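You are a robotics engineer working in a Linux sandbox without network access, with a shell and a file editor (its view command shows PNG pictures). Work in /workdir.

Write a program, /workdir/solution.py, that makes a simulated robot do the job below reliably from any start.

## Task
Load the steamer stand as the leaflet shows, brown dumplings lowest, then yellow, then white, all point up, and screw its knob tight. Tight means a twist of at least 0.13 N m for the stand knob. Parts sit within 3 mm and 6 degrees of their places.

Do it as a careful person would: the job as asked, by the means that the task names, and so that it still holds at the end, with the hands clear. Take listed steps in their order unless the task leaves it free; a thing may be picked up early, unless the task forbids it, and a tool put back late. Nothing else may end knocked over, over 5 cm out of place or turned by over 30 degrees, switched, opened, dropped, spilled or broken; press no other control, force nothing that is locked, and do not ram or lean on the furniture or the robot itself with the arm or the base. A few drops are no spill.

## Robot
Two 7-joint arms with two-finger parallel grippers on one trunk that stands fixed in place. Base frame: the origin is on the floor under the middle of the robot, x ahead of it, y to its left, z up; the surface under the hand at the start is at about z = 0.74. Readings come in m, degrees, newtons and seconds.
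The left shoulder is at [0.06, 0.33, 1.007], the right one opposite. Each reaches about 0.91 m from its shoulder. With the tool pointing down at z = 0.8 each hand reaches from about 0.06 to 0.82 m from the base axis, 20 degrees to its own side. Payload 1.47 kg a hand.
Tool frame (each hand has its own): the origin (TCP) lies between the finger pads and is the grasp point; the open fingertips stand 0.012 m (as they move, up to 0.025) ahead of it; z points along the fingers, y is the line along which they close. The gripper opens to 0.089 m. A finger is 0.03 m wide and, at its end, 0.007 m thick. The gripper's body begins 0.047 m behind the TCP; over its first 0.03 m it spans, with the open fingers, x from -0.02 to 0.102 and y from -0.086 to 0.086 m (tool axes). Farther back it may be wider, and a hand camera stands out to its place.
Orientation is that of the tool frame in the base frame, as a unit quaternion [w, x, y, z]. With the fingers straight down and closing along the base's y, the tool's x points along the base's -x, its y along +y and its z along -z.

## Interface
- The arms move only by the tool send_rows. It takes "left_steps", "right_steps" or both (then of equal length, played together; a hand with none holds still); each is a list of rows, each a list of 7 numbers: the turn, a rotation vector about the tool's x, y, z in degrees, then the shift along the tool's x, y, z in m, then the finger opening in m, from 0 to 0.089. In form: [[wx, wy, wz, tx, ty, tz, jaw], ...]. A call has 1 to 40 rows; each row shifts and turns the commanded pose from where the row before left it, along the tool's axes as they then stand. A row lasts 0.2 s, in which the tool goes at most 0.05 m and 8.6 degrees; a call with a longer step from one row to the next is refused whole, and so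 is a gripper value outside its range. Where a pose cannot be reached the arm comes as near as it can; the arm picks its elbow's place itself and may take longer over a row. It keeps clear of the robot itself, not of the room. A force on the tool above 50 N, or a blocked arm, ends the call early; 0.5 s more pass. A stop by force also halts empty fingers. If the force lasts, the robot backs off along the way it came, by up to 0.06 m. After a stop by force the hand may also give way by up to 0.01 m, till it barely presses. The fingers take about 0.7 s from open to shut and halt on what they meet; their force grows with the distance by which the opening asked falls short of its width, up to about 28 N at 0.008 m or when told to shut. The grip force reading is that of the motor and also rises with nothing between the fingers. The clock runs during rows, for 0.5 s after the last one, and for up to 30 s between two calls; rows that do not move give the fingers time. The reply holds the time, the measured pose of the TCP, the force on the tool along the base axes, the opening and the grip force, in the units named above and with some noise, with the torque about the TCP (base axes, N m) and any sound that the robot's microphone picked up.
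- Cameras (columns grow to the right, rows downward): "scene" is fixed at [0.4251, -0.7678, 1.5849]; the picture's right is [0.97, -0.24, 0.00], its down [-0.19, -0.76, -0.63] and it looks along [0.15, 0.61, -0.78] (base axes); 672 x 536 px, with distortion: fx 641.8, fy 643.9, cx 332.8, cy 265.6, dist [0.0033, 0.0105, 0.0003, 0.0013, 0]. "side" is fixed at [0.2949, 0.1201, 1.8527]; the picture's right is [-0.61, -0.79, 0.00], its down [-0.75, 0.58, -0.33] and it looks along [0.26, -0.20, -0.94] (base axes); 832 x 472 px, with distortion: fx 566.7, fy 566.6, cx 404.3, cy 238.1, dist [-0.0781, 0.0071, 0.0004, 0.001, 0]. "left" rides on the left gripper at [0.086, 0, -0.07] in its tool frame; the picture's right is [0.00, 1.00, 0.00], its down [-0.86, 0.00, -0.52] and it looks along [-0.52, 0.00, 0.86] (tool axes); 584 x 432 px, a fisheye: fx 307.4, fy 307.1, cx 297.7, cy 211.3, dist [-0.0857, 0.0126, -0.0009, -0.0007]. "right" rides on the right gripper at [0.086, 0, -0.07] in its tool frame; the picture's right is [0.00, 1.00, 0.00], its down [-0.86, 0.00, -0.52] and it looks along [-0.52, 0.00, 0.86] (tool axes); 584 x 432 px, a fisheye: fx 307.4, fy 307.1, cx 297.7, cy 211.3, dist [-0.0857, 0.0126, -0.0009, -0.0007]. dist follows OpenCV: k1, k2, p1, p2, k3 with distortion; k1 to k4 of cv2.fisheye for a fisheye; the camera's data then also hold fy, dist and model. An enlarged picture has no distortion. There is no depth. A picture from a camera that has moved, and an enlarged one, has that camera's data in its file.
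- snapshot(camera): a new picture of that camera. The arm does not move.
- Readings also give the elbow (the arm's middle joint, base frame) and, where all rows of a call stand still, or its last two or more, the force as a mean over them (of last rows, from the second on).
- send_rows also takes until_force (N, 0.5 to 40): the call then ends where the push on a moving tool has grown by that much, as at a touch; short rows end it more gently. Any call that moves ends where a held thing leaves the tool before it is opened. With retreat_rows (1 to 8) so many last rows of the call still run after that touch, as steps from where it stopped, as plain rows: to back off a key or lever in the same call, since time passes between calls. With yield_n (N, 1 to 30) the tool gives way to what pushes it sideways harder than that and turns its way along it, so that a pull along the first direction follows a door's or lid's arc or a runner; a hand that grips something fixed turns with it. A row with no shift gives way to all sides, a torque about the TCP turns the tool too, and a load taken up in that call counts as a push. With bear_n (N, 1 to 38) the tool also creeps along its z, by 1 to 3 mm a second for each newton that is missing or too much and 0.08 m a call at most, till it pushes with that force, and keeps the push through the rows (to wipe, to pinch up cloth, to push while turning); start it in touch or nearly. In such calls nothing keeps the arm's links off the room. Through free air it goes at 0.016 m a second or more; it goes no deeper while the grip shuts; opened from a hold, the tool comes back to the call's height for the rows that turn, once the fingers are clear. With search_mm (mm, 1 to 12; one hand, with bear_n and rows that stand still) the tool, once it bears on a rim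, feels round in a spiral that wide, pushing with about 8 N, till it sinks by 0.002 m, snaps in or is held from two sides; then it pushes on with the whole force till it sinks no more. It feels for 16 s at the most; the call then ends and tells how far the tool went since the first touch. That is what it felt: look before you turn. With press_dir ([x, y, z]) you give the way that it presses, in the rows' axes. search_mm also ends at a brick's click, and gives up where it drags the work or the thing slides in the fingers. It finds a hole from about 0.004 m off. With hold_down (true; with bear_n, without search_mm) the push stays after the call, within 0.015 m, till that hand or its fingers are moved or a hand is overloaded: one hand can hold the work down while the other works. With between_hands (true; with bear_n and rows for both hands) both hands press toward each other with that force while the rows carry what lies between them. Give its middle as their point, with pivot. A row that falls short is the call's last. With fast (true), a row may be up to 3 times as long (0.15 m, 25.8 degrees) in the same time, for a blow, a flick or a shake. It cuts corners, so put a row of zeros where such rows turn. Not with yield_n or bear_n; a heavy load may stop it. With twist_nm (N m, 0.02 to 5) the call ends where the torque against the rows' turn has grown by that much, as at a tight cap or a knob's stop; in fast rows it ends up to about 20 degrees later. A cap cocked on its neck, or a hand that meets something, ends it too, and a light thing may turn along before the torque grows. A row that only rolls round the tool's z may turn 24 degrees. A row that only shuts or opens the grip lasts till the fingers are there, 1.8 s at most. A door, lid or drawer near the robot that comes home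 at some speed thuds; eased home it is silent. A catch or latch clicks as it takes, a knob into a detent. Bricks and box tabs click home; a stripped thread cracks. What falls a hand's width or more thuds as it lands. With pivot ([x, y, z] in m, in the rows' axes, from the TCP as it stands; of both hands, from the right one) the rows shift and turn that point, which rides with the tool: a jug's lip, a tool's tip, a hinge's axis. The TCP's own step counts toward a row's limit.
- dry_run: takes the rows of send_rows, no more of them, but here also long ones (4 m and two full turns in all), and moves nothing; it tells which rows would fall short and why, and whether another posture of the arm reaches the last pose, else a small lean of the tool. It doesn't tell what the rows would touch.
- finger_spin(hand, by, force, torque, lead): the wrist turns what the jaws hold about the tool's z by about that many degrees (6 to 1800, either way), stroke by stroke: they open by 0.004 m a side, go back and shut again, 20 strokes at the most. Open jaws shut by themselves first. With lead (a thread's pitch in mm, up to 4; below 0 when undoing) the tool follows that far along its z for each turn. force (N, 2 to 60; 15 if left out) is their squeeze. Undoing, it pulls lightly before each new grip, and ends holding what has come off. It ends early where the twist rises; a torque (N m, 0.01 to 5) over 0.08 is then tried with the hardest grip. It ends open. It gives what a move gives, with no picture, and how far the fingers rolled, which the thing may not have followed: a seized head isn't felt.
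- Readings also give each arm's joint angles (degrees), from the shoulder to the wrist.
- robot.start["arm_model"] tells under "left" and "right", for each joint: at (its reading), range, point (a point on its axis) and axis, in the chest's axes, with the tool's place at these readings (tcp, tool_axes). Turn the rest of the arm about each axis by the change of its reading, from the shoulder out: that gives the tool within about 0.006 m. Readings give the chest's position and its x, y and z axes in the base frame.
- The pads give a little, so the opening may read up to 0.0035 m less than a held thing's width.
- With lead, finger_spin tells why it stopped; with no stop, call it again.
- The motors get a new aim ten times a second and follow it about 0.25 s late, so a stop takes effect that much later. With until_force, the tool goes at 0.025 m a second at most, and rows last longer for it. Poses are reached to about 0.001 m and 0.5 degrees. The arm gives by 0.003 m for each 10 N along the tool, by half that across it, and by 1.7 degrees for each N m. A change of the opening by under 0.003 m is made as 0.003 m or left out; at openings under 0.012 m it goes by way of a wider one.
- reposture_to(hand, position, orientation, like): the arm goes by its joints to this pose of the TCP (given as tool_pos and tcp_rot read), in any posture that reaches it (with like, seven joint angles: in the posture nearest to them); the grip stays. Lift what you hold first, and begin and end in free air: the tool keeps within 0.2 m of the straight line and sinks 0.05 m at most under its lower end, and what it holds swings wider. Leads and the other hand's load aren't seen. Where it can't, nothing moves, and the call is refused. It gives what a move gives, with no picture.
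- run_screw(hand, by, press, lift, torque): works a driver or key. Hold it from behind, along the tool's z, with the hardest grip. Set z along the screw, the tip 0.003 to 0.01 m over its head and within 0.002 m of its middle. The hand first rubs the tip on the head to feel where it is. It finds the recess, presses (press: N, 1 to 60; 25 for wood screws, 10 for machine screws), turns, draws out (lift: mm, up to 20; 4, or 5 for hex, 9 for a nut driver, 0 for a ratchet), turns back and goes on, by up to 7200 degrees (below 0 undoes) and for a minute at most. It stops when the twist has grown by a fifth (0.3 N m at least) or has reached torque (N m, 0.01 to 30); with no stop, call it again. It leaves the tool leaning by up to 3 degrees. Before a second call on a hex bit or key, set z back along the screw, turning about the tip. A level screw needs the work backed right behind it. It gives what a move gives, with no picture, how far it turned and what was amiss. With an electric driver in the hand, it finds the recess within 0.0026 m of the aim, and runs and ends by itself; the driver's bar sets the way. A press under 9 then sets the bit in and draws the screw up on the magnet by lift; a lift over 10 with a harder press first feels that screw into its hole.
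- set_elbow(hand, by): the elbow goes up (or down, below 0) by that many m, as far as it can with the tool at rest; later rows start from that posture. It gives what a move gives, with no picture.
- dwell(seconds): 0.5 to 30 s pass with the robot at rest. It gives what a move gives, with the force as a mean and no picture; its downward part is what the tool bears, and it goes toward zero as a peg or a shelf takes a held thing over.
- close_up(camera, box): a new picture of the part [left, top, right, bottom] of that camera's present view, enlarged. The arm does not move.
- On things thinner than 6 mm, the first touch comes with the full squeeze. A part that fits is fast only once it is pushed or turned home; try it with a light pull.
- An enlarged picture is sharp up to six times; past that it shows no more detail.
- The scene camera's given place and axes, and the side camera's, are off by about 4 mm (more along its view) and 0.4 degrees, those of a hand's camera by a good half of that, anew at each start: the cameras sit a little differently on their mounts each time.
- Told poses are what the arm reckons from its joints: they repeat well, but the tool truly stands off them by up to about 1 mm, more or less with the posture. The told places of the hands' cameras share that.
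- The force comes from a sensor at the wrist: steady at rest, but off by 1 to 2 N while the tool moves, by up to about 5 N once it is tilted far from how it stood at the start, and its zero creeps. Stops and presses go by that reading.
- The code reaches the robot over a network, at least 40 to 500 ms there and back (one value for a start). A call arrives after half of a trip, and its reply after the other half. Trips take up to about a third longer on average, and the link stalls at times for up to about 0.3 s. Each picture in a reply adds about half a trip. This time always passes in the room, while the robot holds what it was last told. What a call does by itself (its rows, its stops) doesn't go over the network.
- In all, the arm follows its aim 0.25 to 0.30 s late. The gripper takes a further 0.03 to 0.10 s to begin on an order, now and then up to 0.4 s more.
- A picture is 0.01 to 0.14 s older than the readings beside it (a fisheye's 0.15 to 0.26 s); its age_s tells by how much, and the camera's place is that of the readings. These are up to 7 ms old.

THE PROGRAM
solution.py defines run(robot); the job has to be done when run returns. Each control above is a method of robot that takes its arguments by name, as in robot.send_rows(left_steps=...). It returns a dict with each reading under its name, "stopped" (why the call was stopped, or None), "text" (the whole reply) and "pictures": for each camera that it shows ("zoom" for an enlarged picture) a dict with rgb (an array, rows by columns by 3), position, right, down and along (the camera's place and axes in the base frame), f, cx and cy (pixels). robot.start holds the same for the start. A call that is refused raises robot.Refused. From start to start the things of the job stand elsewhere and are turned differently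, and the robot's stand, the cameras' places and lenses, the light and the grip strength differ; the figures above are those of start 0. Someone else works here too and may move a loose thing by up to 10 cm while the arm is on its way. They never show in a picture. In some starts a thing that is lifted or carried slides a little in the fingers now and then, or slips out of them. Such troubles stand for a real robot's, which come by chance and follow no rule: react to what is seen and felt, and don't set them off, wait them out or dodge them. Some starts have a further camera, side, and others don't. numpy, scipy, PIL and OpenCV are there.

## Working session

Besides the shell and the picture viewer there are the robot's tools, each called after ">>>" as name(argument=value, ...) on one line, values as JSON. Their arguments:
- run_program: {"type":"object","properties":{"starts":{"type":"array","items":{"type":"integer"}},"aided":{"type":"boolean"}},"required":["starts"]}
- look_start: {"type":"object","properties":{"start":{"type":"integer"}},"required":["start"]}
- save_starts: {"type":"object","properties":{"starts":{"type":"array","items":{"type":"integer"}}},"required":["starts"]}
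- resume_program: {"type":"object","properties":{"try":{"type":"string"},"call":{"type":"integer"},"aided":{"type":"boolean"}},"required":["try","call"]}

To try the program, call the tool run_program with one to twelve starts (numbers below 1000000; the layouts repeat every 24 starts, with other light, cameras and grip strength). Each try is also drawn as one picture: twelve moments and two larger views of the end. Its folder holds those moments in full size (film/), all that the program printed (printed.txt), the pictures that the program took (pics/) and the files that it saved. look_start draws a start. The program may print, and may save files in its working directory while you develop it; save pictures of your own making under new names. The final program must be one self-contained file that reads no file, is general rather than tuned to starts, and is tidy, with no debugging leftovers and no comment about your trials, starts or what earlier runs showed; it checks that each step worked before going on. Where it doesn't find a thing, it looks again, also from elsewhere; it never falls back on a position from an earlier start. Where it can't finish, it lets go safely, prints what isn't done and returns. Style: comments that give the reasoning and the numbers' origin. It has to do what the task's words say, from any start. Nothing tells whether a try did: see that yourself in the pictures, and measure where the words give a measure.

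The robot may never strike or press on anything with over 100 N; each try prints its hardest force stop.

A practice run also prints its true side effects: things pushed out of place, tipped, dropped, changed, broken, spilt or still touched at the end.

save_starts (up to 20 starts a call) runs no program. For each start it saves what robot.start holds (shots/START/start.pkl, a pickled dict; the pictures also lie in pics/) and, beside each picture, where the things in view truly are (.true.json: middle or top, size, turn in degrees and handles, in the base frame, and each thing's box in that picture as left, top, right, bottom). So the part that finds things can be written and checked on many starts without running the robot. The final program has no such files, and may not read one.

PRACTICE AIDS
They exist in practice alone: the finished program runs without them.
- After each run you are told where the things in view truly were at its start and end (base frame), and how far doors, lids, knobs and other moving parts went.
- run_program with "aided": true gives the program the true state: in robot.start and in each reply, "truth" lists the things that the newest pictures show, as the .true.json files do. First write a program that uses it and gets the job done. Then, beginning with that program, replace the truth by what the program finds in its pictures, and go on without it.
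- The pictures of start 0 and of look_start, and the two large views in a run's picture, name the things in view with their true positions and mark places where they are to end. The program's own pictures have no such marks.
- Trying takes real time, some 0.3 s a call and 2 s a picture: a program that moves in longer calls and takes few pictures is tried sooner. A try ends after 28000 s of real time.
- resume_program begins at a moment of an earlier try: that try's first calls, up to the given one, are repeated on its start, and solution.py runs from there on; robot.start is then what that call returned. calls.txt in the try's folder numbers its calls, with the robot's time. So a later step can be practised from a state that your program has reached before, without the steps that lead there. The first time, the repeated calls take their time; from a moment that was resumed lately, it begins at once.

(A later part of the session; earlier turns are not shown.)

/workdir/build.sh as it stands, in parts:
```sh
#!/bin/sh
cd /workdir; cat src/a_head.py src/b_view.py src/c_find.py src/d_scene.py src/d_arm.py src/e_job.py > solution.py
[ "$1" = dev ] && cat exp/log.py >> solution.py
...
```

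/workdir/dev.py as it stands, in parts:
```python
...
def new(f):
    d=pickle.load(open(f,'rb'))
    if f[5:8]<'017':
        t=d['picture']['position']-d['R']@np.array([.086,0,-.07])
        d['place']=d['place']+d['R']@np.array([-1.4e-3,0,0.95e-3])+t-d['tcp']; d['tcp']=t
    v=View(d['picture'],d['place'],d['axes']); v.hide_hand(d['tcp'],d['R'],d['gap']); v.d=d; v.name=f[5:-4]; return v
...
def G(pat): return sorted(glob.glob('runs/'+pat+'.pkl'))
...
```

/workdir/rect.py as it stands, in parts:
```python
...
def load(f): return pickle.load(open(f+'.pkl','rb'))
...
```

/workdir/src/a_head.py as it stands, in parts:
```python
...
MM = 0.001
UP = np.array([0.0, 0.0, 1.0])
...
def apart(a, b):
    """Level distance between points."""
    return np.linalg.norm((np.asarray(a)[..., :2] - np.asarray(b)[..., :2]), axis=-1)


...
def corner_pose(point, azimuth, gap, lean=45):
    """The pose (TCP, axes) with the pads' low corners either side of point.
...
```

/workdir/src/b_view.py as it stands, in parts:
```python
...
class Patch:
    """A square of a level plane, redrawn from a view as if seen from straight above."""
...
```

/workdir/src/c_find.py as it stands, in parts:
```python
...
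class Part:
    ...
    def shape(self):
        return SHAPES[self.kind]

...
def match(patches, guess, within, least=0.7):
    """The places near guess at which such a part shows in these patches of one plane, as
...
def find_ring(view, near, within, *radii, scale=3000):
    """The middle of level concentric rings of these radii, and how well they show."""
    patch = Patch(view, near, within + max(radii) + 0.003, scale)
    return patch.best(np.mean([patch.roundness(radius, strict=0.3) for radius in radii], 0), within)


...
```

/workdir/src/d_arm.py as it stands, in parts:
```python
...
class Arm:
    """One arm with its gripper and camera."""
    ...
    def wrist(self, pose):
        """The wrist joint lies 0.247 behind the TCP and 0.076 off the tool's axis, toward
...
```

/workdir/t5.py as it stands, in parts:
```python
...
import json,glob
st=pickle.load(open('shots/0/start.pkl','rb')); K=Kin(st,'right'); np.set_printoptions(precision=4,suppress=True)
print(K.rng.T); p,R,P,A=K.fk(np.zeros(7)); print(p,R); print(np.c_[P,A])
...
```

```bash
cd /workdir; cat > t22.py <<'E'
from dev import *
out=pickle.load(open('t21.pkl','rb'))
R={k:[] for k in('brown','yellow','white','sleeve')}
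for name,(found,T,b,st) in out.items():
    line=name+' '
    used=[]
    for t in T:
        k=next((k for k in R if k in t['name']),None)
        if not k or t['centre'][2]<.74: continue
        c=[f for f in found if f[0]==('sleeve' if k=='sleeve' else 'white') and apart(f[1],t['centre'])<.009]
        if not c: line+=' MISS %s %s t%d'%(k,t['centre'],t['tilt']); continue
        f=max(c,key=lambda f:f[2]); R[k].append((t['tilt'],f[2],apart(f[1],t['centre'])*1e3,*f[3]))
    def far(f): return all(apart(f[1],t['centre'])>(.075 if 'steamer' in t['name'] else .025) for t in T if 'leaf' not in t['name'])
    for kind,n in(('knob',2),('white',2),('sleeve',1)):
        for f in sorted([f for f in found if f[0]==kind and far(f)],key=lambda f:-f[2])[:n]: line+=' |%s %.2f %.2f s%.2f'%(kind[0],*f[1][:2],f[2])+(' %s'%np.round(f[3],2) if kind=='knob' and f[2]>.2 else '')
    print(line)
for k,X in R.items():
    X=np.array(X)
    for up in (1,0):
        Y=X[(X[:,0]<5)==up]
        if len(Y): print(k,up,len(Y),*np.round(np.percentile(Y[:,1:],[0,10,100],axis=0),2))
E
python3 t22.py
```

```text
24  |k 0.64 -0.45 s0.61 [0.03 0.06 0.69 0.74] |k 0.48 0.06 s0.20 |w 0.64 -0.45 s0.46 |w 0.65 -0.44 s0.33 |s 0.64 -0.46 s0.24
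26  |k 0.75 -0.30 s0.52 [0.01 0.03 0.35 0.45] |k 0.46 -0.51 s0.22 [0.12 0.1  1.58 1.68] |w 0.76 -0.30 s0.37 |w 0.53 0.18 s0.25 |s 0.45 -0.51 s0.19
27  |k 0.74 -0.41 s0.58 [ 0.   -0.03  0.39  0.4 ] |k 0.41 0.12 s0.23 [-0.28 -0.38  0.87  0.9 ] |w 0.74 -0.41 s0.42 |w 0.74 -0.41 s0.38 |s 0.44 -0.45 s0.23
33  |k 0.82 -0.19 s0.57 [0.04 0.03 0.31 0.35] |k 0.76 -0.51 s0.16 |w 0.82 -0.19 s0.36 |w 0.65 -0.05 s0.22 |s 0.83 -0.20 s0.15
28  |k 0.83 -0.22 s0.51 [0.22 0.14 0.3  0.33] |k 0.47 0.28 s0.22 [-0.25 -0.31  0.71  0.74] |w 0.83 -0.22 s0.39 |w 0.47 0.28 s0.26 |s 0.99 -0.05 s0.16
29  |k 0.75 -0.00 s0.43 [0.06 0.   0.32 0.34] |k 0.82 0.31 s0.21 [0.04 0.04 1.54 1.67] |w 0.76 -0.00 s0.36 |w 0.46 0.23 s0.26 |s 0.97 0.31 s0.16
30  |k 0.72 -0.17 s0.50 [ 0.03 -0.    0.36  0.39] |k 0.49 0.20 s0.24 [-0.19 -0.28  0.91  0.94] |w 0.72 -0.17 s0.33 |w 0.49 0.20 s0.29 |s 0.45 -0.51 s0.16
31  |k 0.64 -0.16 s0.56 [0.04 0.07 0.45 0.52] |k 0.46 0.52 s0.19 |w 0.65 -0.16 s0.38 |w 0.45 0.25 s0.26 |s 0.65 -0.16 s0.16
25  |k 0.79 -0.21 s0.55 [0.11 0.07 0.31 0.34] |k 0.56 0.14 s0.24 [0.35 0.32 0.83 0.88] |w 0.79 -0.20 s0.41 |w 0.48 0.17 s0.26 |s 0.94 -0.18 s0.15
m24  MISS sleeve [0.674, -0.446, 0.752] t90 MISS sleeve [0.515, 0.014, 0.748] t90 |k 0.44 -0.46 s0.21 [-0.15 -0.19  1.21  1.24] |k 0.48 0.06 s0.19 |w 0.70 -0.47 s0.25 |w 0.70 -0.47 s0.24 |s 0.52 0.53 s0.18
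m27  MISS sleeve [0.579, -0.331, 0.752] t90 MISS sleeve [0.642, -0.166, 0.752] t90 |k 0.62 -0.48 s0.48 [-0.03 -0.03  0.3   0.84] |k 0.41 0.11 s0.23 [-0.28 -0.38  0.86  0.89] |w 0.63 -0.48 s0.42 |w 0.63 -0.48 s0.37 |s 0.62 -0.48 s0.31
m29  MISS sleeve [0.719, -0.337, 0.748] t90 |k 0.62 -0.33 s0.47 [ 0.01 -0.02  0.47  0.6 ] |k 0.46 0.23 s0.20 |w 0.62 -0.33 s0.44 |w 0.46 0.23 s0.26 |s 0.91 -0.11 s0.16
3  |k 0.74 -0.41 s0.51 [ 0.01 -0.01  0.47  0.51] |k 0.41 0.11 s0.21 [-0.33 -0.35  0.58  0.61] |w 0.74 -0.41 s0.34 |w 0.74 -0.41 s0.31 |s 0.44 -0.45 s0.19
5  |k 0.76 -0.00 s0.40 [0.01 0.04 0.3  0.35] |k 0.82 0.30 s0.20 [-0.03  0.06  1.59  1.73] |w 0.76 -0.00 s0.32 |w 0.46 0.23 s0.25 |s 0.98 0.31 s0.17
6  |k 0.72 -0.17 s0.50 [0.13 0.14 0.35 0.36] |k 0.46 -0.51 s0.20 [0.16 0.21 1.47 1.54] |w 0.72 -0.17 s0.35 |w 0.49 0.20 s0.26 |s 0.45 -0.51 s0.19
32  |k 0.71 -0.20 s0.38 [0.06 0.1  0.3  0.34] |k 0.46 -0.38 s0.21 [-0.17 -0.24  1.01  1.03] |w 0.71 -0.20 s0.28 |w 0.71 0.42 s0.24 |s 0.60 -0.11 s0.18
35  |k 0.92 -0.24 s0.62 [0.08 0.14 0.31 0.34] |k 0.46 -0.51 s0.21 [0.13 0.18 1.57 1.67] |w 0.92 -0.24 s0.37 |w 0.53 0.19 s0.25 |s 0.45 -0.51 s0.19
37  |k 0.71 -0.35 s0.60 [-0.   -0.    0.44  0.49] |k 0.45 -0.38 s0.21 [-0.24 -0.31  1.03  1.06] |w 0.71 -0.35 s0.49 |w 0.72 -0.35 s0.42 |s 0.72 -0.35 s0.15
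38  |k 0.78 -0.40 s0.52 [0.06 0.02 0.38 0.42] |k 0.53 -0.50 s0.22 [-0.18 -0.28  1.08  1.18] |w 0.78 -0.40 s0.38 |w 0.76 0.06 s0.24 |s 0.78 -0.41 s0.17
brown 1 48 [0.25 0.05 0.27 0.17 0.42 0.56] [0.32 0.43 0.3  0.19 0.5  0.68] [0.64 6.13 0.5  0.37 0.69 0.92]
brown 0 9 [0.29 2.13 0.31 0.17 0.46 0.64] [0.29 3.03 0.32 0.18 0.52 0.77] [0.61 6.75 0.38 0.27 0.86 1.07]
yellow 1 54 [0.48 0.06 0.09 0.73 0.9  1.15] [0.58 0.39 0.1  0.83 1.   1.31] [0.76 4.18 0.3  1.05 1.49 1.71]
yellow 0 3 [0.44 3.7  0.07 0.72 1.22 1.35] [0.45 3.77 0.09 0.75 1.22 1.37] [0.63 4.97 0.15 0.92 1.35 1.66]
white 1 51 [ 0.55  0.12 -0.05  0.01  1.18  1.6 ] [ 0.59  0.4  -0.03  0.03  1.46  1.86] [0.77 3.67 0.15 0.15 2.01 2.32]
white 0 6 [ 0.39  3.71 -0.03 -0.01  1.62  1.94] [ 0.44  3.75 -0.03 -0.01  1.66  1.94] [0.63 6.74 0.02 0.1  2.04 2.22]
sleeve 1 51 [ 0.35  0.29 -0.07 -0.04  0.63  1.67] [ 0.46  0.46 -0.05 -0.04  0.81  1.75] [0.76 3.71 0.12 0.1  1.51 2.27]
sleeve 0 1 [ 0.57  2.75 -0.01 -0.01  1.25  2.08] [ 0.57  2.75 -0.01 -0.01  1.25  2.08] [ 0.57  2.75 -0.01 -0.01  1.25  2.08]
```

```bash
cd /workdir
cat > t23.py <<'E'
from dev import *
exec(open('src/d_arm.py').read())
st=pickle.load(open('shots/0/start.pkl','rb'))
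class R: start=st
arm=Arm(R,'right')
for lean in (30,40,45,50,55,60,65,70):
    print(lean,[round(float(np.linalg.norm(arm.wrist(corner_pose(np.array([.06+r,-.33,.742]),0,.03,lean))-arm.shoulder)),3) for r in (.8,.84,.88,.92)])
import json
rows=[]
for s in range(16):
    T={}
    for f in glob.glob(f'shots/{s}/**/*.true.json',recursive=True):
        J=json.load(open(f)); J=J if isinstance(J,list) else J.get('things',J)
        for t in J:
            c=t.get('centre') or t.get('middle'); T[t['name'],tuple(np.round(c,2))]=c
    d=sorted([(round(float(min(apart(c,(.06,-.33)),apart(c,(.06,.33)))),2),n[0][:6]) for n,c in T.items() if 'leaf' not in n[0]],reverse=True)[:2]
    print(s,d)
# close views
for f in G('027_start*/v*see_load')[:40]:
    v=new(f); L=v.d['load']
    if L['kind']=='plate': continue
    held=Part(L['kind'],v.d['tcp']+v.d['R']@L['foot'],axis=v.d['R']@L['axis'])
    T=[t for t in v.d['truth'] if apart(t['centre'],held.middle)<.02 and 'sleeve' in t['name']]
    out=[]
    for dz in (-6,-3,0,3):
        g=replace(held,foot=held.foot+dz*MM*UP); m=match([Patch(v,g.middle,.035,4000)],g,.01,.5)[0]; out.append('%.2f'%m.score)
        if dz==0: m0=m
    old=find_ring(v,held.foot+held.shape.profile[-1][1]*MM*UP,.008,*((8*MM,3.5*MM,4.5*MM) if L['kind']=='sleeve' else (12*MM,14.5*MM)))
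    print(v.name,L['kind'],out,np.round((m0.foot-held.foot)[:2]*1e3,1),np.round((old[0]-held.foot)[:2]*1e3,1),round(old[1],2),[np.round((t['centre']-held.middle)*1e3,1) for t in T])
E
python3 t23.py
```

```text
30 [0.614, 0.654, 0.694, 0.734]
40 [0.587, 0.626, 0.666, 0.705]
45 [0.577, 0.616, 0.655, 0.695]
50 [0.569, 0.608, 0.647, 0.687]
55 [0.565, 0.604, 0.642, 0.681]
60 [0.564, 0.602, 0.641, 0.679]
65 [0.567, 0.604, 0.642, 0.68]
70 [0.572, 0.609, 0.646, 0.683]
0 [(0.81, 'brown '), (0.7, 'yellow')]
1 [(0.65, 'white '), (0.63, 'steame')]
2 [(0.81, 'brown '), (0.7, 'white ')]
3 [(0.68, 'brown '), (0.6, 'yellow')]
4 [(0.75, 'yellow'), (0.68, 'white ')]
5 [(0.78, 'yellow'), (0.75, 'white ')]
6 [(0.83, 'yellow'), (0.8, 'white ')]
7 [(0.73, 'brown '), (0.71, 'yellow')]
8 [(0.72, 'yellow'), (0.72, 'brown ')]
9 [(0.61, 'white '), (0.61, 'brown ')]
10 [(0.68, 'steame'), (0.63, 'white ')]
11 [(0.79, 'yellow'), (0.78, 'brown ')]
12 [(0.75, 'yellow'), (0.66, 'white ')]
13 [(0.81, 'yellow'), (0.65, 'brown ')]
14 [(0.74, 'brown '), (0.68, 'steame')]
15 [(0.76, 'white '), (0.72, 'yellow')]
027_start24/v032_see_load sleeve ['0.52', '0.51', '0.45', '0.36'] [-0.4 -0.5] [-0.5 -0.1] 0.5 [array([-1.4,  0.9, -0.1])]
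027_start24/v072_see_load sleeve ['0.33', '0.32', '0.30', '0.30'] [-2.7 -0.8] [-2. -1.] 0.31 [array([-2.5, -0.7,  0.4])]
027_start24/v107_see_load sleeve ['0.36', '0.35', '0.32', '0.28'] [-0.6 -1. ] [-0.6 -0.7] 0.32 [array([-1.5,  0.1,  0.9])]
027_start27/v028_see_load sleeve ['0.50', '0.50', '0.46', '0.43'] [ 0.5 -0.7] [ 0.2 -0.3] 0.49 [array([-0.4,  0.3, -0.5])]
027_start27/v043_see_load sleeve ['0.40', '0.40', '0.38', '0.37'] [ 0.7 -0.5] [ 0.3 -0.2] 0.38 [array([-0.1,  0.5, -0.2])]
027_start27/v067_see_load sleeve ['0.47', '0.46', '0.41', '0.37'] [-0.1 -0.3] [-0.3  0.1] 0.51 [array([-0.8,  0.4, -1. ])]
027_start27/v070_see_load knob ['0.32', '0.42', '0.45', '0.39'] [-0.1 -0.5] [-0.  -0.8] 0.52 []
027_start28/v030_see_load sleeve ['0.47', '0.46', '0.41', '0.33'] [ 1.9 -1. ] [ 1.5 -0.8] 0.43 [array([ 1.5, -0.6, -0.1])]
027_start28/v047_see_load sleeve ['0.42', '0.42', '0.37', '0.30'] [0.5 0.1] [0.3 0.4] 0.3 [array([-0.1,  0.7,  0.5])]
027_start28/v070_see_load sleeve ['0.38', '0.39', '0.37', '0.30'] [0.5 0.5] [0.5 0.5] 0.26 [array([0.1, 1.2, 0.7])]
```

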